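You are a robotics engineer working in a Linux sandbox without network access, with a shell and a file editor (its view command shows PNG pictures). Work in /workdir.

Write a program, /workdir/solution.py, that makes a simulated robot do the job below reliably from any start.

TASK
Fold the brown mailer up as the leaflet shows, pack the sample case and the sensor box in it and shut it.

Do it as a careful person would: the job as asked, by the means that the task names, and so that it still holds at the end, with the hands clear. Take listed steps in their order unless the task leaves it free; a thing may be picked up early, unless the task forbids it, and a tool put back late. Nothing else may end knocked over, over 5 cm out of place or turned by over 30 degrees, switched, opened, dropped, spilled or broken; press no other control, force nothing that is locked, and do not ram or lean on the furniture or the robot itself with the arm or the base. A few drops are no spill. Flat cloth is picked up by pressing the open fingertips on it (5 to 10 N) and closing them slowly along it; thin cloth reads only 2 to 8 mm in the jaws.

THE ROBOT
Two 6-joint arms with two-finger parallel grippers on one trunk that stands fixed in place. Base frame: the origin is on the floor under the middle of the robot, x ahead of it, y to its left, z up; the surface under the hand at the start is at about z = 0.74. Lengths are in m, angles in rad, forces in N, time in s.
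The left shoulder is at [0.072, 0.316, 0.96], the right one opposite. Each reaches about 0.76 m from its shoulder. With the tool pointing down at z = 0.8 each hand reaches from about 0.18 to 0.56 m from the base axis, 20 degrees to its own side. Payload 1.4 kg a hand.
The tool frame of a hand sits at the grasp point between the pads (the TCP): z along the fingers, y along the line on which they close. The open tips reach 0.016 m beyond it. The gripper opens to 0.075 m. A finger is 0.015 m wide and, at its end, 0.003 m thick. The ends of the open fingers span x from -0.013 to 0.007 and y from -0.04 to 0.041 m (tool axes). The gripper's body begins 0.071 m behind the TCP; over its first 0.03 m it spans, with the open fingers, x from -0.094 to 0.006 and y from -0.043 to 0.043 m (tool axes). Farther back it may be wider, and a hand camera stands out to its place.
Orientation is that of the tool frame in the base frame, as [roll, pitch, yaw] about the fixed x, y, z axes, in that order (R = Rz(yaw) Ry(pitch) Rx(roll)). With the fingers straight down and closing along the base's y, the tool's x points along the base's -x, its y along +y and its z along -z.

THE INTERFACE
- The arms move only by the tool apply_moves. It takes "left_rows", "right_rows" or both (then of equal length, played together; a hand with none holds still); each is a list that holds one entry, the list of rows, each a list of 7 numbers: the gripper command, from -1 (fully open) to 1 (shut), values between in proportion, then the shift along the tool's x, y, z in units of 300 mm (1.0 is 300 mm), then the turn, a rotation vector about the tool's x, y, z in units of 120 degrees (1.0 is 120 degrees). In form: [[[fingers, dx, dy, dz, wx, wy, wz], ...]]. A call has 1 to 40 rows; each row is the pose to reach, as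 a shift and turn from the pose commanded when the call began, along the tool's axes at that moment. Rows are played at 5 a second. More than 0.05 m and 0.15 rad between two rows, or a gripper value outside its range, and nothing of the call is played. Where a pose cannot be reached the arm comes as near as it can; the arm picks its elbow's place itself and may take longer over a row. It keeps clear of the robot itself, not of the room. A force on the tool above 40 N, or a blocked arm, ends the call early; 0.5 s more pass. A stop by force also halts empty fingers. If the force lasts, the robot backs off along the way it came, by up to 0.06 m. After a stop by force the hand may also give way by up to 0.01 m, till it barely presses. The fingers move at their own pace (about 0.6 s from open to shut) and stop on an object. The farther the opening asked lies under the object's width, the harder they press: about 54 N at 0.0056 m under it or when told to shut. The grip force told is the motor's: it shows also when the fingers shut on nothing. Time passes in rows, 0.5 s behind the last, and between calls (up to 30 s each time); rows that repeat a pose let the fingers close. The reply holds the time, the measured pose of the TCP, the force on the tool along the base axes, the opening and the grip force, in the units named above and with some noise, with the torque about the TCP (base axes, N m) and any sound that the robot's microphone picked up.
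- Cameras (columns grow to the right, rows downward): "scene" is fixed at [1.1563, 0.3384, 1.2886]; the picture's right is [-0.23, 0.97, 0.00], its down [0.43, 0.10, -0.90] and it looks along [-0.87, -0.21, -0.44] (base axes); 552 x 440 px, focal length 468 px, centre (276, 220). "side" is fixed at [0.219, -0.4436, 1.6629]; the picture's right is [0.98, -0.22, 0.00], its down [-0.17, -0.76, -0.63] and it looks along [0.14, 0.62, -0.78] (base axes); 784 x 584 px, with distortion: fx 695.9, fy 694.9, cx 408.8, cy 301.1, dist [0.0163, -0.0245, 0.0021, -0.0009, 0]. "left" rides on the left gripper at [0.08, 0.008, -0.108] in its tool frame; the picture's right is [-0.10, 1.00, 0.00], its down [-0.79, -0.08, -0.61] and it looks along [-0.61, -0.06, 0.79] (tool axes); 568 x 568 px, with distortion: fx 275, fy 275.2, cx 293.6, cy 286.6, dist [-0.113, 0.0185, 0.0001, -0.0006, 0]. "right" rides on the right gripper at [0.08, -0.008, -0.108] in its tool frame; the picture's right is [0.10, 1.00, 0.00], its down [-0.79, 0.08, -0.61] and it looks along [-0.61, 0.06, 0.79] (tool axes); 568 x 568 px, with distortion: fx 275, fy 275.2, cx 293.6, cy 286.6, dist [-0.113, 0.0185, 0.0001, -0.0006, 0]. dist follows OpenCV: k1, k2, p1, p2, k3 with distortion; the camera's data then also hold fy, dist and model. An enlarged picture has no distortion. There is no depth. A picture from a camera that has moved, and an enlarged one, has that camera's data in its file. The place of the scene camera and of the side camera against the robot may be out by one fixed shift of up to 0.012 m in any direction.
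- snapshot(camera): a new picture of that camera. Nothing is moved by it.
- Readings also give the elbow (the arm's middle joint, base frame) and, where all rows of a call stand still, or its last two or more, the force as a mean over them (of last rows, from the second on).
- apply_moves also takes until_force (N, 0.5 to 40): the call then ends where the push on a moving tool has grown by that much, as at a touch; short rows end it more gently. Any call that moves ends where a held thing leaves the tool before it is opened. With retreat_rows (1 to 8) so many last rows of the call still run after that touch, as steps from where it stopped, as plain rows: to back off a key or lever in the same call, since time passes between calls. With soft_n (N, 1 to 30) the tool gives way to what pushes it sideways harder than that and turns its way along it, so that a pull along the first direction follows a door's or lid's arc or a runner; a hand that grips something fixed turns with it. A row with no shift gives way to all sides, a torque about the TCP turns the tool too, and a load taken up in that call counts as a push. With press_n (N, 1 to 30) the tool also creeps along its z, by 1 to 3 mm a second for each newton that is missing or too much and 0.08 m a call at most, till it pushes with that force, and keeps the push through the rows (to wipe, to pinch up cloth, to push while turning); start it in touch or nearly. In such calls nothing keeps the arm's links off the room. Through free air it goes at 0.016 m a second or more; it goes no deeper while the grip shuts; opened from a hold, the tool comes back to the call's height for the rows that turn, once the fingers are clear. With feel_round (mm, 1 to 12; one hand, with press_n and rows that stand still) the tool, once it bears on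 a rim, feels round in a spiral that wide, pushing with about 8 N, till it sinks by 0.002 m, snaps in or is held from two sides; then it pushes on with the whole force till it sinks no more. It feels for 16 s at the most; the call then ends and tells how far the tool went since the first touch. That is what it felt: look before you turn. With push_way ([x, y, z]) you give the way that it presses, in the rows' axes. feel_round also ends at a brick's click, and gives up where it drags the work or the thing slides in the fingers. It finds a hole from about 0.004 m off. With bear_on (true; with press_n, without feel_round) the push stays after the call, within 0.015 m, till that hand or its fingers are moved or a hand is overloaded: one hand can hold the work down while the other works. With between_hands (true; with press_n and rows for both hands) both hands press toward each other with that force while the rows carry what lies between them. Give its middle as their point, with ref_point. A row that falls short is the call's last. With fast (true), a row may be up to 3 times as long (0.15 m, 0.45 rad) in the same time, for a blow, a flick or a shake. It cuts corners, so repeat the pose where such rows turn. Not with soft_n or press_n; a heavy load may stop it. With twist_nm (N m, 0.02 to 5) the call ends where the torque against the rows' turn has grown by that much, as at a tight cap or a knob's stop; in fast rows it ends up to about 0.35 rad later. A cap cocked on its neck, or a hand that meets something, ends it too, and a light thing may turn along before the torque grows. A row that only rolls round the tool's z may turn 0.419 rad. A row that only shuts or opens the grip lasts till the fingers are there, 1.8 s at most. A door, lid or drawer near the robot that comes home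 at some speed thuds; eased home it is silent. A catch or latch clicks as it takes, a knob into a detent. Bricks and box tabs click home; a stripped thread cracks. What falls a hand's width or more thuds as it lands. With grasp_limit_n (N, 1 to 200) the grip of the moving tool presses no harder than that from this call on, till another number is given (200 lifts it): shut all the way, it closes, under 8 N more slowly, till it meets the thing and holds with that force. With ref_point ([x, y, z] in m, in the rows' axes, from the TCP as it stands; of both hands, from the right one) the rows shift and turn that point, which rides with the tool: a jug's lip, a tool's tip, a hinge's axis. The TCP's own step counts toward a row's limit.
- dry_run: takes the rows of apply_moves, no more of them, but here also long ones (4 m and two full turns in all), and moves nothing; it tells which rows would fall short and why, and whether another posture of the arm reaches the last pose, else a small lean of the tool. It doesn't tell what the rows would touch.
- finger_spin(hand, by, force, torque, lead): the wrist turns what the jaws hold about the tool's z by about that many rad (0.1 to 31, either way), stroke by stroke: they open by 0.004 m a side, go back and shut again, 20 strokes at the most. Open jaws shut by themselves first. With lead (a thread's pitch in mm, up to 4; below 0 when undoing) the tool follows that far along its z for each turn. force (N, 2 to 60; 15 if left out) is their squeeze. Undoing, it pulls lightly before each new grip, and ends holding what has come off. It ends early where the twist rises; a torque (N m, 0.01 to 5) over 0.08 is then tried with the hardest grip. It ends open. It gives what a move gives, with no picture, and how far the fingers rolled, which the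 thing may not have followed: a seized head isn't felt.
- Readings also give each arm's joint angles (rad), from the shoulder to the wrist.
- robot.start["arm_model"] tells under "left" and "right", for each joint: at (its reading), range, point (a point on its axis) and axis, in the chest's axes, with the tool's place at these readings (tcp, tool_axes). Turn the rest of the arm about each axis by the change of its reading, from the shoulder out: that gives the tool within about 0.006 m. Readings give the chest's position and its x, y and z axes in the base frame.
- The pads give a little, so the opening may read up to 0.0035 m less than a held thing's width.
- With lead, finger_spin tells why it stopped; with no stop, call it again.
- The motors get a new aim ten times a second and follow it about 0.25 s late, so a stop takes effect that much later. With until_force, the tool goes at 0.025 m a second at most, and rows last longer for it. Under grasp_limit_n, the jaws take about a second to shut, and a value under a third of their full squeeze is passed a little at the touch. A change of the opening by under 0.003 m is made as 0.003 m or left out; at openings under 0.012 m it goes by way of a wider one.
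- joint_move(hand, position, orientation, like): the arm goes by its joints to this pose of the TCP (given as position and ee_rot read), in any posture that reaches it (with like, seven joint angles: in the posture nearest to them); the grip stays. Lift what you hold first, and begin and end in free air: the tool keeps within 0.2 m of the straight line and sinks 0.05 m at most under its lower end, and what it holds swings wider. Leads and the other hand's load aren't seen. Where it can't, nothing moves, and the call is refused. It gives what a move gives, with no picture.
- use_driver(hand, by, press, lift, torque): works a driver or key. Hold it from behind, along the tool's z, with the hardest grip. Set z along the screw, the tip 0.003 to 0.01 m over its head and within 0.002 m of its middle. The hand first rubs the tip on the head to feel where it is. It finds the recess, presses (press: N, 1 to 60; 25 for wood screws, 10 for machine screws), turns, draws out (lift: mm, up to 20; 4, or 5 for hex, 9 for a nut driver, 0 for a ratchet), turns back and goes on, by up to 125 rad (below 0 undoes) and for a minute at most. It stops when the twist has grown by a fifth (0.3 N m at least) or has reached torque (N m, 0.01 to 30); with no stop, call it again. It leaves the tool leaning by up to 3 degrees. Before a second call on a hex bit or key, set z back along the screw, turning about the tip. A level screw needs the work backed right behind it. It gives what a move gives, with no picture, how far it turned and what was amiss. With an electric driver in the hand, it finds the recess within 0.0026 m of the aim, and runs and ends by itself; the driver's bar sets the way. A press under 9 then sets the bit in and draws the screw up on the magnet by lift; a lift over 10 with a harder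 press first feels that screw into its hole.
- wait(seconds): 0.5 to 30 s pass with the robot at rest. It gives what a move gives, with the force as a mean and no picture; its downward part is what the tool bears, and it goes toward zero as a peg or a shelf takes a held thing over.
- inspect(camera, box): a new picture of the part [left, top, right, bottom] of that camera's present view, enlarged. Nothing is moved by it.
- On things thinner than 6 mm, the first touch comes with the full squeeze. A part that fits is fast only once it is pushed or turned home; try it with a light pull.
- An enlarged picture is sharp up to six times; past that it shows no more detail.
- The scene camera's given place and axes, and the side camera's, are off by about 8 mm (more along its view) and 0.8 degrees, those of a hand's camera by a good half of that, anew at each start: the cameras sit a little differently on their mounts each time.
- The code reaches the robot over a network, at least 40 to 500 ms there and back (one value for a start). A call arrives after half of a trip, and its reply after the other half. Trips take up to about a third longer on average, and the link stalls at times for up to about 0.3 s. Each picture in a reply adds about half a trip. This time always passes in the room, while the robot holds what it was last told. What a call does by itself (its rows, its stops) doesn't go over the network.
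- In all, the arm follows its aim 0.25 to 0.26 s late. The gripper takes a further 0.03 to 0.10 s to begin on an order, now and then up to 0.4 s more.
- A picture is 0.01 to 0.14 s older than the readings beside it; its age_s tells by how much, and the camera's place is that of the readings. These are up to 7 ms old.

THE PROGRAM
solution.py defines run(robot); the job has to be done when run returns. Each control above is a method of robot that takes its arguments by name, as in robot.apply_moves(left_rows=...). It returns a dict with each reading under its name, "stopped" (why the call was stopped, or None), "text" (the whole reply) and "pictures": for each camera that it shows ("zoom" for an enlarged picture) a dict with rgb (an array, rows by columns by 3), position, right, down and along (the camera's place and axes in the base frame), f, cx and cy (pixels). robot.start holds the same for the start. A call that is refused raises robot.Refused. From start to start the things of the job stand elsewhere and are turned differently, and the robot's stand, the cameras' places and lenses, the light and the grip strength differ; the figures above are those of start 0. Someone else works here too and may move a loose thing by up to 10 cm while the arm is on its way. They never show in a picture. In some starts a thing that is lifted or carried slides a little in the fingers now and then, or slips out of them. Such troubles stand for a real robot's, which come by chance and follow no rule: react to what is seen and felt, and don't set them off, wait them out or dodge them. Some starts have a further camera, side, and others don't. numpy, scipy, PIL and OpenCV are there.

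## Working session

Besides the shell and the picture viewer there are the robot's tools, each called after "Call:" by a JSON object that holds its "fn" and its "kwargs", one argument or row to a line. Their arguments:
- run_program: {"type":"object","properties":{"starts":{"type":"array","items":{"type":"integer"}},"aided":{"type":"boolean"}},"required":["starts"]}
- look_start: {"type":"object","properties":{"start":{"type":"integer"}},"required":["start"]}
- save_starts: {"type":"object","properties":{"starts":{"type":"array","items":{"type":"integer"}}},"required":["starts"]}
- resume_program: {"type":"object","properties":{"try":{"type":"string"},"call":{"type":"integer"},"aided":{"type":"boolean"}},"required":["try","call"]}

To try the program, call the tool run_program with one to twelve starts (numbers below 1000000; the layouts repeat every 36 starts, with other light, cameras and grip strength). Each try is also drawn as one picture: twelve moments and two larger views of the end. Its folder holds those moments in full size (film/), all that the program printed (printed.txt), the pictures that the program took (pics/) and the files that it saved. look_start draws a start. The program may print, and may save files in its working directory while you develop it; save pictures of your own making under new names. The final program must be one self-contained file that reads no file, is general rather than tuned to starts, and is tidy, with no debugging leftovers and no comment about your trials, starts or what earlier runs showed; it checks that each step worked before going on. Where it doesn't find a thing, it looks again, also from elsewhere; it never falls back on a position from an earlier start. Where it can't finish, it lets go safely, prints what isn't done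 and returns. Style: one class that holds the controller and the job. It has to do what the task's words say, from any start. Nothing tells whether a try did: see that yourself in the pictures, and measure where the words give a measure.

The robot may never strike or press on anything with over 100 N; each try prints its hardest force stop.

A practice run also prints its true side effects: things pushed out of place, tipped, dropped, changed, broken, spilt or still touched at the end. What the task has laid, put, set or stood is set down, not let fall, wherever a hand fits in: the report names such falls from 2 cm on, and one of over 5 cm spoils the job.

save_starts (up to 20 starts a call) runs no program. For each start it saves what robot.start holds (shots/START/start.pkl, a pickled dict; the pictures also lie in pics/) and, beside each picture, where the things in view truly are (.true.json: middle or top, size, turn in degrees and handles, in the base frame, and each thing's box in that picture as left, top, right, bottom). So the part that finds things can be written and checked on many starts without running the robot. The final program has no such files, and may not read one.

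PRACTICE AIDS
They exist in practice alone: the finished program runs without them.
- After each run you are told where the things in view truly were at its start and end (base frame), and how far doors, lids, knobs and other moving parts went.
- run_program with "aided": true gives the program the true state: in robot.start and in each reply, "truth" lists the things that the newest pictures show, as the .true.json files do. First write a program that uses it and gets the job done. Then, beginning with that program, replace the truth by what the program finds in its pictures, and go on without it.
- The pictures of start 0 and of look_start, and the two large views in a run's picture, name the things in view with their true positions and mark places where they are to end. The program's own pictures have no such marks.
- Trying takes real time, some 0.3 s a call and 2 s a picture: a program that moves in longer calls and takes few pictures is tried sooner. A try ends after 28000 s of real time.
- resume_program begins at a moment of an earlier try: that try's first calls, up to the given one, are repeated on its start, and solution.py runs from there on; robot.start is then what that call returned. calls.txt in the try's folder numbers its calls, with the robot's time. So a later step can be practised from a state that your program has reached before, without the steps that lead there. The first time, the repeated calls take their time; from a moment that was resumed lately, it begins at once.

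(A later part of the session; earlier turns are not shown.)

View /workdir/tmp/a.png

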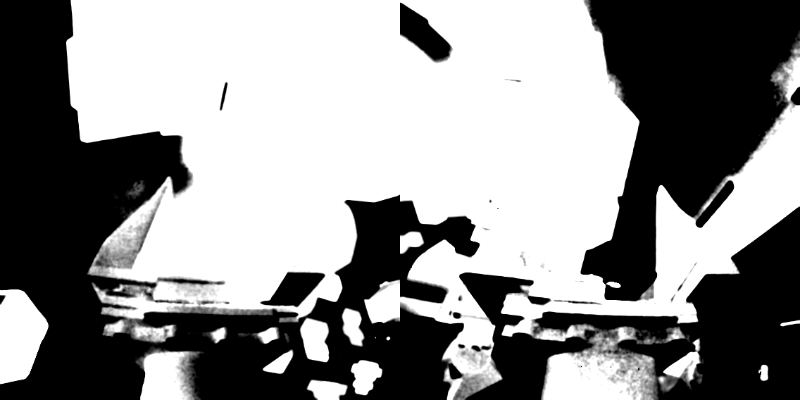

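```bash
cd /workdir && wc -l src/*.py && cat src/a_base.py src/c_ctl.py
```

```text
   344 src/a_base.py
   265 src/b_see.py
   463 src/c_ctl.py
   320 src/d_job.py
   281 src/e_fold.py
   252 src/e_walls.py
   138 src/f_pack.py
   174 src/g_shut.py
     3 src/z_end.py
  2240 total
"""Fold the brown mailer, pack the sample case and the sensor box in it, and shut it.

Lengths are in mm and z counts from the table top. Hinge angles, yaws and leans are in degrees.
The mailer's frame lies in the middle of its floor, x to the right and y toward the lid.
A side s is +1 for the right hand or the mailer's right half, and -1 for the left.
"""
import contextlib
import itertools
import operator
import re

import cv2
import numpy as np

RIGHT, LEFT = 1, -1
SIDES = (RIGHT, LEFT)
NAME = {RIGHT: 'right', LEFT: 'left'}
TABLE = 740.0
X, Y, Z = np.eye(3)
by_score = operator.itemgetter(0)


# ---------------------------------------------------------------- poses

def unit(v):
    v = np.asarray(v, float)
    return v / np.linalg.norm(v, axis=-1, keepdims=True)


def spin(vector):
    """Rotation matrix of a rotation vector (rad)."""
    return cv2.Rodrigues(np.asarray(vector, float))[0]


def about(axis, degrees):
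    return spin(np.radians(degrees) * np.asarray(axis, float))


def spin_of(R):
    """Rotation vector (rad) of a rotation matrix."""
    v = np.array([R[2, 1] - R[1, 2], R[0, 2] - R[2, 0], R[1, 0] - R[0, 1]]) / 2
    return v if np.trace(R) > 2.999999 else cv2.Rodrigues(np.ascontiguousarray(R))[0].ravel()


def pose(R=np.eye(3), p=(0, 0, 0)):
    T = np.eye(4)
    T[:3, :3], T[:3, 3] = R, p
    return T


def planar(x, y, yaw, z=0):
    return pose(about(Z, yaw), (x, y, z))


def flat(T):
    """The x, y and yaw of a pose."""
    return np.r_[T[:2, 3], np.degrees(np.arctan2(T[1, 0], T[0, 0]))]


def carried(T, points):
    return np.asarray(points, float) @ T[:3, :3].T + T[:3, 3]


def between(A, B):
    """Shift and rotation vector from pose A to pose B, in A's axes."""
    return np.r_[A[:3, :3].T @ (B[:3, 3] - A[:3, 3]), spin_of(A[:3, :3].T @ B[:3, :3])]


def stepped(T, step):
    return T @ pose(spin(step[3:]), step[:3])


def frame(z, x):
    """Tool axes with the fingers along z and the camera's side as near to x as can be."""
    z = unit(z)
    x = unit(np.asarray(x, float) - z * (z @ np.asarray(x)))
    return np.column_stack([x, np.cross(z, x), z])


def lean(camera, to_x=0, to_y=0):
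    """Tool axes for fingers that point down, with the wrist leaning toward +x and +y."""
    return frame(-np.r_[np.tan(np.radians([to_x, to_y])), 1], camera)


def polar(degrees):
    return np.array([np.cos(np.radians(degrees)), np.sin(np.radians(degrees))])


def grid(*ranges):
    return np.array(list(itertools.product(*ranges)), float)


def wrapped(degrees, period=360):
    return (degrees + period / 2) % period - period / 2


# ---------------------------------------------------------------- the arms

JOINT_LOW = np.array([-2.583, -1.536, 0.035, -1.536, 0.035, -2.059])
JOINT_HIGH = np.array([3.019, 2.059, 3.054, 1.536, 3.107, 2.059])
JOINT_ZERO = np.array([0, 0, np.pi / 2, 0, np.pi / 2, 0])
JOINT_POINTS = np.array([[0, 0, 0], [20, 0, 0], [20, 0, 264], [265, 0, 324], [339, 0, 324], [339, 0, 324]])
SHOULDER = {s: np.array([60, -300 * s, 960 - TABLE]) for s in SIDES}
STIFFNESS = np.array([80, 80, 80, 10, 10, 10.0])
FRICTION = np.radians([0.28, 1.25, 0.85, 0.7, 0.75, 0.68])
OPEN = 75.0
TIP = np.array([0, 0, 16.0])

# What the motors do not read, as mean and spread: joint offsets, sag per N m, backlash, shift and
# turn of the shoulder, link lengths, shift and turn of the camera on its mount.
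FLAW_MEAN = np.r_[0, 0.015, 0, 0.02, 0, 0, 0, 0.0003, 0.0002, 0.01, 0.006, 0,
                  np.radians([0.19, 0.08, 0.05, 0.08, 0.15, 0.12]), 5, 0, -4, 0, -0.016, 0, -2, -1, -3, 0, np.zeros(6)]
FLAW_SPREAD = np.r_[0.012, 0.015, 0.015, 0.045, 0.04, 0.05, 1e-5, 6e-4, 6e-4, 0.002, 0.002, 1e-5,
                    [7e-4] * 6, 20, 15, 10, [0.005] * 3, [2.5] * 4, 3.2, 3.2, 6, [0.006] * 3]


def forward(s, q):
    """Tool pose, and the point and axis of each joint, at joint angles q."""
    T, points, axes = pose(p=SHOULDER[s]), [], []
    for point, axis, angle in zip(JOINT_POINTS, (s * Z, Y, Y, Y, -s * Z, s * X), q - JOINT_ZERO):
        points.append(carried(T, point))
        axes.append(T[:3, :3] @ axis)
        R = spin(axis * angle)
        T = T @ pose(R, point - R @ point)
    return T @ pose(np.column_stack([-Z, Y, X]), [505.3, 0, 280]), np.array(points), np.array(axes)


def inverse(s, T):
    """Joint angles for a tool pose, limits unheeded; beyond its reach the arm comes out nearly straight."""
    wrist = carried(T, [-44, 0, -166.3]) - SHOULDER[s]
    azimuth = np.arctan2(wrist[1], wrist[0])
    R = spin(-azimuth * Z) @ T[:3, :3]
    swing, pitch = np.arcsin(np.clip(R[1, 2], -1, 1)), np.arctan2(-R[2, 2], R[0, 2])
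    out, up = np.hypot(*wrist[:2]) - 20 - 74 * np.cos(pitch), wrist[2] + 74 * np.sin(pitch)
    span = min(np.hypot(out, up), 512)
    out, up = span * unit([out, up])
    upper = np.arctan2(out, up) - np.arccos(np.clip((264 ** 2 + span ** 2 - 245 ** 2 - 60 ** 2) / (528 * span), -1, 1))
    fore = np.arctan2(264 * np.cos(upper) - up, out - 264 * np.sin(upper)) + np.arctan2(60, 245)
    x = (spin(pitch * Y) @ spin(swing * Z)).T @ R[:, 0]
    return np.array([s * azimuth, upper, fore - upper + np.pi / 2, pitch - fore, np.pi / 2 - s * swing,
                     s * np.arctan2(x[1], -x[2])])


def leeway(q):
    """Distance (rad) of the joint angles from their limits, and of the elbow from straight."""
    return min((q - JOINT_LOW).min(), (JOINT_HIGH - q).min(), (q[2] - 0.5) / 2)


def limited(q, margin=0.01):
    return np.clip(q, JOINT_LOW + margin, JOINT_HIGH - margin)


def torques(points, axes, at, force):
    return np.cross(axes, at - points) @ force / 1000


def actual(s, flaws, q, heading, push):
    """Where the tool truly is when the motors read q, last went along `heading` and push with a force."""
    T, points, axes = forward(s, q)
    masses = np.array([1.47, 0.98, 0.46, 0.35, 0.6])
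    centres = np.array([points[1:3].mean(0), points[2:4].mean(0), points[4], points[4], carried(T, [-44, 0, -100])])
    levers = np.cross(axes[:, None], centres - points[:, None])[..., 2] * np.triu(np.ones((6, 6)))[:, 1:]
    load = -9.81e-3 * levers @ masses - torques(points, axes, T[:3, 3], push)
    T, points, axes = forward(s, q + flaws[:6] + flaws[6:12] * load - flaws[12:18] * heading)
    T[:3, 3] += flaws[24:28] @ np.vstack([unit(np.diff(points[1:5], axis=0)), axes[1]]) - SHOULDER[s]
    return pose(spin(flaws[21:24]), SHOULDER[s] + flaws[18:21]) @ T


HAND_BALLS = np.array([*np.linspace([-44, 0, -100, 29], [-44, 0, -180, 30], 5), [-86, 0, -98, 16],
                       *[[x, y, -76, 15] for x in (-84, -58, -32, -7) for y in (-30, -10, 10, 30)],
                       *np.linspace([0, 0, -124, 6], [64, 0, -124, 6], 5), [84, 0, -122, 18]])
FINGER_BALLS = np.array([[0, 1.5, 13, 3.5], [-4, 2, 4, 5], [-1, 4, -10, 7], [-18, 4, -10, 7], [-3, 7, -28, 9],
                         [-20, 7, -28, 9], [-37, 7, -28, 9], [-6, 12, -53, 13], [-30, 12, -53, 13],
                         [-55, 12, -53, 13], [-84, 12, -60, 13]])
BEAM_BALLS = grid((50, 115), range(-360, 361, 40), [835 - TABLE], [50])
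LINK_BALLS, WRIST_BALLS = 15, 20


def balls(s, q, gap):
    """The arm as balls (x, y, z, radius), from the shoulder to the fingers."""
    T, (_, shoulder, elbow, wrist, swivel, _), (_, pin, *_) = forward(s, q)
    ahead, neck = spin(pin * np.arctan2(60, 245)) @ unit(wrist - elbow), unit(swivel - wrist)
    over, out = np.cross(ahead, pin), np.cross(neck, pin)
    arm = [*np.linspace(np.r_[shoulder, 40], np.r_[elbow, 35], 7), np.r_[elbow + 18 * pin, 40],
           np.r_[elbow - 18 * pin, 40], np.r_[elbow + 55 * over + 40 * ahead, 42],
           *np.linspace(np.r_[elbow + 60 * over + 80 * ahead, 30], np.r_[wrist - 40 * ahead, 30], 5),
           np.r_[wrist + 8 * pin, 37], np.r_[wrist - 8 * pin, 37], np.r_[wrist + 20 * neck + 50 * out, 30],
           np.r_[swivel + 55 * out, 34], np.r_[swivel + 80 * out, 34]]
    finger = FINGER_BALLS + [0, gap / 2, 0, 0]
    hand = np.vstack([HAND_BALLS, finger, finger * [1, -1, 1, 1]])
    return np.vstack([arm, np.c_[carried(T, hand[:, :3]), hand[:, 3]]])


def apart(A, B):
    return np.linalg.norm(A[:, None, :3] - B[:, :3], axis=2) - A[:, 3:] - B[:, 3]


def from_body(s, arm):
    """Room between an arm's wrist and hand and the robot's beam and its own upper arm."""
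    outer = arm[LINK_BALLS:]
    d = np.c_[outer[:, 0] - 160, abs(outer[:, 1]) - 450, abs(outer[:, 2] + TABLE - 835) - 42]
    beam = np.linalg.norm(np.maximum(d, 0), axis=1) + np.minimum(d.max(1), 0) - outer[:, 3]
    own = np.vstack([arm[:5], np.r_[SHOULDER[s] - 70 * Z, 50], np.r_[SHOULDER[s] - 30 * Z, 50]])
    return min(beam.min(), apart(own, arm[WRIST_BALLS:]).min())


def from_arm(A, B):
    """Room between two arms; the links must keep farther off than the hands."""
    room = apart(A, B)
    room[:LINK_BALLS] -= 30
    room[LINK_BALLS:, :LINK_BALLS] -= 30
    return room.min()


# ---------------------------------------------------------------- the mailer and its contents

def blank():
    """The panels as (parent, point on the hinge, direction away from it, outline), lying flat."""
    def whole(half):
        return half + [(-x, y) for x, y in half[::-1] if x]

    panels = {
        'floor': (None, (0, 0), (0, 1), whole([(108.3, -66.5), (108.3, 66.5)])),
        'front': ('floor', (0, -66.5), (0, -1), whole([(105, -66.5), (105, -130), (10, -130), (7.2, -122.5),
                                                       (0, -119.5)])),
        'back': ('floor', (0, 66.5), (0, 1), whole([(105, 66.5), (105, 131.4)])),
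        'lid': ('back', (0, 131.4), (0, 1), whole([(97, 131.4), (97, 261.3)])),
        'flap': ('lid', (0, 261.3), (0, 1), whole([(92.3, 261.3), (92.3, 299), (90.5, 308), (84, 316), (72, 319.5)]))}
    ear = [(105, 69), (163, 69.5), (167, 73.5), (167, 112), (141.5, 126), (105, 127.5)]
    inner = [(180, 63.3), (242, 60.3), (242, 47), (245, 46), (245, 24), (242, 23)]
    for s in SIDES:
        for name, parent, hinge, outline in (
                ('front ear', 'front', 105, [(x, -y) for x, y in ear]), ('back ear', 'back', 105, ear),
                ('outer', 'floor', 108.3, [(108.3, 67.3), (173.2, 67.3), (173.2, -67.3), (108.3, -67.3)]),
                ('ridge', ('outer', s), 173.2, [(173.2, 63.3), (180, 63.3), (180, -63.3), (173.2, -63.3)]),
                ('inner', ('ridge', s), 180, inner + [(x, -y) for x, y in inner[::-1]]),
                ('wing', 'lid', 97, [(97, 133), (117, 139.5), (135, 160), (152.5, 188), (152.5, 234.5), (97, 253.5)])):
            panels[name, s] = (parent, (s * hinge, 0), (s, 0), [(s * x, y) for x, y in outline])
    return panels


CARD = 3.0
PANELS = blank()
HINGES = list(PANELS)[1:]
ITEMS = {'sample case': (120, 56, 15.0), 'sensor box': (100, 45, 20.0)}
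BODIES = [*PANELS, *ITEMS]
# The scene is one vector: the mailer's x, y and yaw, its hinge angles, each item's x, y, yaw and z,
# and how far the mailer has tipped onto its lid.
SLOT = {'mailer': slice(0, 3), **{h: 3 + i for i, h in enumerate(HINGES)},
        **{item: slice(3 + len(HINGES) + 4 * i, 7 + len(HINGES) + 4 * i) for i, item in enumerate(ITEMS)},
        'tilt': -1}
SCENE_SIZE = 4 + len(HINGES) + 4 * len(ITEMS)


def folded(name, angles):
    """Pose of a panel in the mailer's frame at the given hinge angles (flat where none is given)."""
    parent = PANELS[name][0]
    return np.eye(4) if parent is None else folded(parent, angles) @ hinged(name, angles.get(name, 0))


def lineage(body):
    """A body and the panels that it hangs on."""
    return [body, *lineage(PANELS[body][0])] if body in HINGES else [body]


def side_wall(s, outer, fold):
    """Hinge angles of a side wall whose ridge and inner half are folded alike."""
    return {('outer', s): outer, ('ridge', s): fold, ('inner', s): fold}


def hinged(name, angle):
    _, (x, y), (u, v), _ = PANELS[name]
    R, pivot = about((v, -u, 0), angle), np.array([x, y, CARD / 2])
    return pose(R, pivot - R @ pivot)


def placed(scene):
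    """Poses of all bodies in the base frame."""
    poses = {'floor': planar(*scene[:3]) @ hinged('back', -scene[SLOT['tilt']])}
    for name in HINGES:
        poses[name] = poses[PANELS[name][0]] @ hinged(name, scene[SLOT[name]])
    return np.array([*poses.values(), *[planar(*scene[SLOT[item]]) for item in ITEMS]])


def solids():
    """Each body as a convex set of planes, and points along its edges (body, point, way, shift to the other face)."""
    planes, edges = np.tile([0, 0, 1, -1e3], (len(BODIES), 14, 1)), []

    def trace(body, corners, z, across):
        for a, b in zip(corners[:-1], corners[1:]):
            n = int(round(np.linalg.norm(b - a) / 5))
            edges.extend([body, *(a + (b - a) * (k + 0.5) / n), z, *unit(b - a), 0, across] for k in range(n))

    for body, name in enumerate(BODIES):
        if name in ITEMS:
            outline, height = np.array([[1, 1], [-1, 1], [-1, -1], [1, -1]]) * ITEMS[name][:2] / 2, ITEMS[name][2]
        else:
            outline, height = np.array(PANELS[name][3], float), CARD
        hull = cv2.convexHull(outline.astype('f4'))[:, 0].astype(float)
        normals = unit((np.roll(hull, -1, 0) - hull) @ [[0, -1], [1, 0]])
        planes[body, :len(hull) + 2] = [[0, 0, -1, 0], [0, 0, 1, -height],
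                                        *np.c_[normals, 0 * hull[:, 0], -(normals * hull).sum(1)]]
        for z in (0, height):
            trace(body, np.vstack([outline, outline[:1]]), z, height - 2 * z)
        if name in HINGES:
            _, point, away, _ = PANELS[name]
            trace(body, outline[abs((outline - point) @ away) < 0.1] + np.multiply(away, CARD / 2), CARD, -CARD)
    return planes, np.array(edges)


PLANES, EDGES = solids()
OUTLINE = EDGES[(EDGES[:, 0] < len(PANELS)) & (EDGES[:, 3] == 0), 1:4][::4]
PIVOT = np.array([0, 60, 0])
RIM = np.array([(s * x, y, s * u, v) for s in SIDES for x, y, u, v in (
    (40, -130, 0, -1), (85, -130, 0, -1), (220, -61, 0, -1), (245, -35, 1, 0), (245, 35, 1, 0), (220, 61, 0, 1),
    (152.5, 210, 1, 0), (92.3, 285, 1, 0), (55, 319.5, 0, 1))])
WINGS = [('wing', s) for s in SIDES]
TOP = ['lid', 'flap', *WINGS]
EARS = [(name, s) for s in SIDES for name in ('back ear', 'front ear')]
TRAY = {'front': 89.3, 'back': 89.3, **dict.fromkeys(EARS, 89.6),
        **{(name, s): angle for s in SIDES for name, angle in (('outer', 89.6), ('ridge', 94), ('inner', 86))}}
FOLDS = [*[[{name: angle} for angle in range(0, 91, 18)] for name in ('front', 'back')],
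         *[[side_wall(s, *angles) for angles in ((0, 0), (23, 0), (48, 9), (48, 27), (48, 54), (90, 90))] for s in SIDES],
         *[[{name: angle} for angle in range(0, 91, 18)] for name in TOP + EARS]]
# Panels that are creased while the blank lies flat: a point on the hinge, how far out the edge is,
# the radius, tilt and end of the finger's sweep, the push on the edge, and the angle that the panel springs back to.
< truncated lines 338-550 >
                T = forward(s, limited(inverse(s, pose(p=self.trim[s]) @ T)))[0]
                q = limited(self.readings(s, T, self.heading[s], self.push[s]))
                self.heading[s] = np.clip(self.heading[s] + (q - self.motors[s]) / 0.004, -1, 1)
                self.motors[s] = q
                nominal, points, axes = forward(s, q)
                q = q + self.heading[s] * FRICTION + torques(points, axes, nominal[:3, 3], self.push[s]) / STIFFNESS
                rows[s].append((forward(s, limited(q, 0.008))[0], gap))
        self.play(rows, options)

    def slack(self, s):
        """Whether a hand that was sent far beyond what it presses on has stopped pressing."""
        return (np.linalg.norm(self.push[s]) > 17 and np.linalg.norm(self.reply[NAME[s] + '_force']) < 10
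                and np.linalg.norm(between(self.sent[s], self.read_pose(s))[:3]) > 60)

    def play(self, rows, options):
        """Send poses as rows, split as the robot asks.

        A call ends where the fingers come off something, which makes both hands go slack; they then go on.
        """
        rows = {s: list(way) for s, way in rows.items()}
        while rows[min(rows)]:
            here, batch, done = dict(self.sent), {s: [] for s in rows}, []
            for k in range(len(rows[min(rows)])):
                legs = {s: between(here[s], way[k][0]) for s, way in rows.items()}
                n = int(max(max(np.linalg.norm(d[:3]) / 48, np.linalg.norm(d[3:]) / 0.145) for d in legs.values())) + 1
                if len(done) + n > 40:
                    break
                done += [k] * (n - 1) + [k + 1]
                for s, way in rows.items():
                    for j in range(1, n + 1):
                        d = between(self.sent[s], stepped(here[s], legs[s] * j / n))
                        batch[s].append(np.r_[1 - 2 * way[k][1] / OPEN, d[:3] / 300, d[3:] / np.radians(120)].tolist())
                    here[s] = way[k][0]
            self.reply = self.robot.apply_moves(**{NAME[s] + '_rows': [batch[s]] for s in rows}, **options)
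            text, stopped = self.reply['text'], self.reply['stopped']
            self.heard += ''.join(re.findall('heard:.*', text))
            self.caution = min(self.caution + 4 * ('would meet the robot' in text), 16)
            row = re.search(r'stopped in row (\d+)', text)
            played = max(1, done[min(int(row[1]), len(done)) - 1]) if stopped and row else done[-1]
            for s, way in rows.items():
                self.sent[s], self.gap[s] = here[s], way[played - 1][1]
                del way[:min(played, len(way) - 1) if stopped else played]
                if f'{NAME[s]} hand out of reach' in text:
                    self.adrift.add(s)
            options = {}
            if not stopped and any(map(self.slack, SIDES)):
                stopped, self.adrift = 'it gave way', set(SIDES)
            if stopped:
                wanted, self.sent = self.sent, {s: self.read_pose(s) for s in SIDES}
                if 'left the tool' not in text:
                    self.motors, self.push = {s: self.read_joints(s) for s in SIDES}, dict.fromkeys(SIDES, NO_PUSH)
                    raise RuntimeError('a hand met something: ' + str(stopped))
                rows = {s: rows.get(s) or [(wanted[s], self.gap[s])] * len(rows[-s]) for s in SIDES}

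    def go(self, s, *way, push=None, **options):
        self.move({s: way}, {s: push}, **options)

    def at(self, point, R, gap, tip=TIP):
        """The waypoint that has the tool's point `tip` at a point of the mailer's frame, with the tool's axes R."""
        return self.box @ pose(R, np.asarray(point, float) - R @ tip), gap

    def pinching(self, panel, angles, point, way, camera, gap=0, back=0):
        """The waypoint with the fingertips either side of a point of a panel, the fingers along `way` in its plane."""
        T = folded(panel, angles)
        R = T[:3, :3] @ frame((*way, 0), (*camera, 0))
        return self.at(carried(T, (*point, CARD / 2)) - back * R[:, 2], R, gap)

    def shifted(self, waypoint, shift, back=0):
        """A waypoint shifted in the mailer's axes, and drawn back along the fingers."""
        return pose(p=self.box[:3, :3] @ shift) @ waypoint[0] @ pose(p=-back * Z), waypoint[1]

    def by(self, s, shift=(0, 0, 0), gap=None, back=0):
        return self.shifted((self.aim(s), self.gap[s] if gap is None else gap), shift, back)

    def settle(self, s, axes=(1, 1, 1)):
        """Make up for what friction has left of the way to the present waypoint."""
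        for _ in range(3):
            lag, waypoint = self.lag(s) * axes, self.by(s)
            if np.linalg.norm(lag) > 1.3:
                self.trim[s] = np.clip(self.trim[s] - self.box[:3, :3] @ lag, -8, 8)
                self.go(s, waypoint, hold=2)

    def press(self, s, push, hold=3):
        self.go(s, self.by(s), push=push, hold=hold)

    def grip(self, s, gap, hold=3, push=None, **options):
        self.go(s, self.by(s, gap=gap), push=push, hold=hold, **options)

    def route(self, s, goal, gap):
        """Waypoints along the roomiest short way to a pose, and the room that it lacks."""
        start, rest, wide = self.aim(s), self.rest(s)[0], max(gap, self.gap[s])
        wanted = min(18, self.headroom(s, start, wide) - 2, self.headroom(s, goal, wide) - 2)

        def raised(T, height):
            T = pose(p=height * Z) @ T
            return T if leeway(limited(inverse(s, T))) > 0 else rest

        tried = []
        for vias in ([], [raised(start, 50)], [raised(goal, 50)], [raised(start, 60), raised(goal, 60)],
                     [raised(start, 130), raised(goal, 130)], [rest], [raised(start, 70), rest, raised(goal, 70)]):
            stops = [limited(inverse(s, T), 0.03) for T in (start, *vias, goal)]
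            path = [(forward(s, q)[0], gap) for a, b in zip(stops[:-1], stops[1:])
                    for q in np.linspace(a, b, int(abs((b - a) * [15, 15, 15, 11, 11, 9]).max()) + 2)[1:]]
            tried.append((path, max(0, wanted - min(self.headroom(s, T, wide) for T, _ in path))))
            if not tried[-1][1]:
                break
        return min(tried, key=lambda entry: entry[1])

    def travel(self, s, waypoint, *then, step=45, **options):
        """Go through free air to a waypoint, and straight on through any further ones."""
        self.trim[s] = np.zeros(3)
        self.go(s, *self.route(s, *waypoint)[0][:-1], waypoint, *then, push=NO_PUSH, step=step, turn=8, **options)
        if s in self.adrift or np.linalg.norm(self.lag(s)) > 18:
            self.aim_anew(s)

    def aim_anew(self, s):
        """After a pose that it could not reach, tell the robot outright where the hand belongs."""
        R, p = self.sent[s][:3, :3], self.sent[s][:3, 3]
        angles = np.arctan2(R[2, 1], R[2, 2]), -np.arcsin(R[2, 0]), np.arctan2(R[1, 0], R[0, 0])
        try:
            self.reply = self.robot.joint_move(hand=NAME[s], position=((p + TABLE * Z) / 1000).tolist(),
                                               orientation=list(map(float, angles)))
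            self.adrift.discard(s)
        except self.robot.Refused:
            self.sent[s] = self.read_pose(s)

    def approach(self, goals):
        """Take both hands through free air to their waypoints, one after the other."""
        def room(s):
            return self.room(s, *goals[s])

        first = max(SIDES, key=room)
        if room(first) < 20:
            self.retire(-first)
        for s in (first, -first):
            self.travel(s, goals[s])

    def viewpoint(self, s, eye, target, roll=0, gap=OPEN):
        """The waypoint at which the hand's camera is at `eye` and has `target` in the free part of its picture."""
        sight = np.subtract(target, eye)
        R = frame(sight, about(Z, roll) @ ((SHOULDER[s] - eye) * [1, 1, 0])) @ about(Y, 12)
        return pose(R, eye - R @ self.mount[s][:3, 3]), gap

    def rest(self, s, gap=OPEN):
        return self.viewpoint(s, np.array([290, -330 * s, 330]), (390, -190 * s, 0), gap=gap)

    def retire(self, s):
        self.travel(s, self.rest(s, self.gap[s]))

    # ------------------------------------------------------------ looking

    def shoot(self, s):
        """A picture from a hand's camera, with the arms masked out."""
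        picture = dict(self.robot.snapshot(camera=NAME[s])['pictures'][NAME[s]], hand=s, stance=self.stance(s))
        if s not in self.grey:
            light = picture['rgb'][::3, ::3].reshape(-1, 3) + 40.0
            self.grey[s] = np.median(np.log(light[:, :2] / light[:, 1:]), 0).astype('f4')
        arms = [balls(t, inverse(t, self.tool(t)), self.read_gap(t)) for t in SIDES]
        develop(picture, self.camera(picture), np.vstack([*arms, BEAM_BALLS]), self.grey[s])
        colours(picture, self.camera(picture))
        return picture

    def views(self, pictures):
        return [(picture, self.camera(picture)) for picture in pictures]

    def sensitivity(self, s, measure):
        """How a measure, given as a function of one arm's flaws, changes with the whole state."""
        flaws, slope = self.state[FLAWS[s]], np.zeros((len(measure(self.state[FLAWS[s]])), len(self.state)))
        slope[:, FLAWS[s]] = np.transpose([(measure(flaws + d) - measure(flaws - d)) / (2 * d.sum())
                                           for d in np.diag(FLAW_SPREAD / 10)])
        return slope

    def learn(self, s, measure, seen, noise):
        """Take up a measure of one arm's flaws, unless it is too far from what was expected."""
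        slope, surprise = self.sensitivity(s, measure), seen - measure(self.state[FLAWS[s]])
        spread = slope @ self.cov @ slope.T + np.diag(np.square(noise))
        if surprise @ np.linalg.solve(spread, surprise) > 25:
            return False
        gain = self.cov @ np.linalg.solve(spread, slope).T
        self.state += gain @ surprise
        self.cov -= gain @ spread @ gain.T
        return True

    def uncertainty(self, picture):
        """How a picture's camera and the scene depend on the state, and their covariance."""
        camera = self.camera(picture)
        slope = np.vstack([self.sensitivity(picture['hand'], lambda flaws: between(camera, self.camera(picture, flaws))),
                           np.eye(len(self.state))[SCENE]])
        wobble = np.r_[[0.8] * 3, [0.004] * 3, np.zeros(SCENE_SIZE)] * (1 + np.linalg.norm(picture['stance'][2]) / 8)
        return slope, slope @ self.cov @ slope.T + np.diag(wobble ** 2)

    def guessed(self, angles):
        scene = self.scene.copy()
        scene[[SLOT[name] for name in angles]] = list(angles.values())
        return scene

    def refold(self, pictures, places):
        """Try the mailer at some places, then each loose fold at all its angles, and keep what fits the pictures best."""
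        def fitted(guess, place=None):
            scene = self.guessed(guess)
            scene[:3] = scene[:3] if place is None else place
            scores, changes, *_ = zip(*[fit(picture, camera, scene, doubt) for picture, camera, doubt in views])
            index = [0, 1, 2, *[SLOT[name] for name in guess]]
            scene[index] += np.mean(changes, 0)[6:][index]
            return sum(scores), scene

        tilts = [{'tilt': angle, 'back': angle} for angle in (15, 25, 35) if 10 < self.value('back') < 55]
        self.expect({name: self.value(name) for name in HINGES if name not in self.locked}, 6)
        self.believe('mailer', self.value('mailer'), SHOVED / 2)
        self.believe('tilt', 0, 2 if tilts else 0.01)
        views = [(picture, self.camera(picture), self.uncertainty(picture)[1]) for picture in pictures]
        self.state[SCENE] = max(itertools.starmap(fitted, itertools.product([{}, *tilts], places)), key=by_score)[1]
        for guesses in 2 * [guesses for guesses in FOLDS if not self.locked & set(guesses[0])]:
            kept, scene = fitted({name: self.value(name) for name in guesses[0]})
            self.state[SCENE] = max((kept + 3, scene), *map(fitted, guesses), key=by_score)[1]
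        if self.value('tilt') < 8:
            self.believe('tilt', 0, 0.01)

    def look(self, s, *guesses, picture=None):
        """Fit the scene to a new picture, starting from each guess at some angles, and take up what it tells.

        Gives for each body the share of its edges found, or None where too little of it was in view.
        """
        def fitted(guess, moved):
            scene, wider = self.guessed(guess), doubt.copy()
            wider[6:9, 6:9] += moved * np.diag(np.square(SHOVED))
            score, *result = fit(picture, camera, scene, wider)
            return score - moved * (4 + 0.1 * abs(score)), guess, moved, scene, wider, *result

        picture = picture or self.shoot(s)
        loose = [name for name in HINGES if (20 if name[0] == 'ridge' else 10) < self.value(name) < 82]
        for name in loose:
            self.doubt(name, 4)
        camera, (slope, doubt) = self.camera(picture), self.uncertainty(picture)
        best = max(itertools.starmap(fitted, itertools.product(guesses or [{}], (False, True))), key=by_score)
        for name in loose:
            part = np.array([name in lineage(body) for body in BODIES])
            if best[-2][part].sum() > 8 and best[-2][part] @ best[-1][part] < 0.45 * best[-2][part].sum():
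                score, guess, moved, scene, *_ = best
                others = [fitted({**guess, name: scene[SLOT[name]] + turn}, moved) for turn in (-28, -14, 14, 28)]
                best = max([best, *[other for other in others if other[0] > score + 4
                                    and other[-2][part] @ other[-1][part] > 0.6 * max(other[-2][part].sum(), 8)]], key=by_score)
        _, _, moved, scene, doubt, change, left, shown, quality = best
        found = shown @ quality / max(shown.sum(), 1)
        if found > 0.45:
            self.doubt('mailer', moved * SHOVED)
            gain = self.cov @ np.linalg.solve(doubt, slope).T
            self.state[SCENE] = scene
            self.state += gain @ change
            self.cov -= gain @ (doubt - left) @ gain.T
            self.cov = (self.cov + self.cov.T) / 2
        seen = {name: share if amount > 6 and found > 0.45 else None for name, amount, share in zip(BODIES, shown, quality)}
        seen['mailer'] = shown[:len(PANELS)] @ quality[:len(PANELS)] / max(shown[:len(PANELS)].sum(), 25)
        return seen

    def find_fingertips(self, s, picture):
        """Learn how the camera sits on the hand from where the open fingertips show."""
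        found = 0
        for finger in SIDES:
            tip = np.array([[6, finger * (self.read_gap(s) / 2 + 1.2), 15.7]])

            def pixel(flaws):
                return pixels(picture, stepped(self.mount[s], flaws[28:]), tip)[0]

            seen = apex(picture, pixel(self.state[FLAWS[s]]))
            found += seen is not None and self.learn(s, pixel, seen, (0.7, 0.7))
        return found
```

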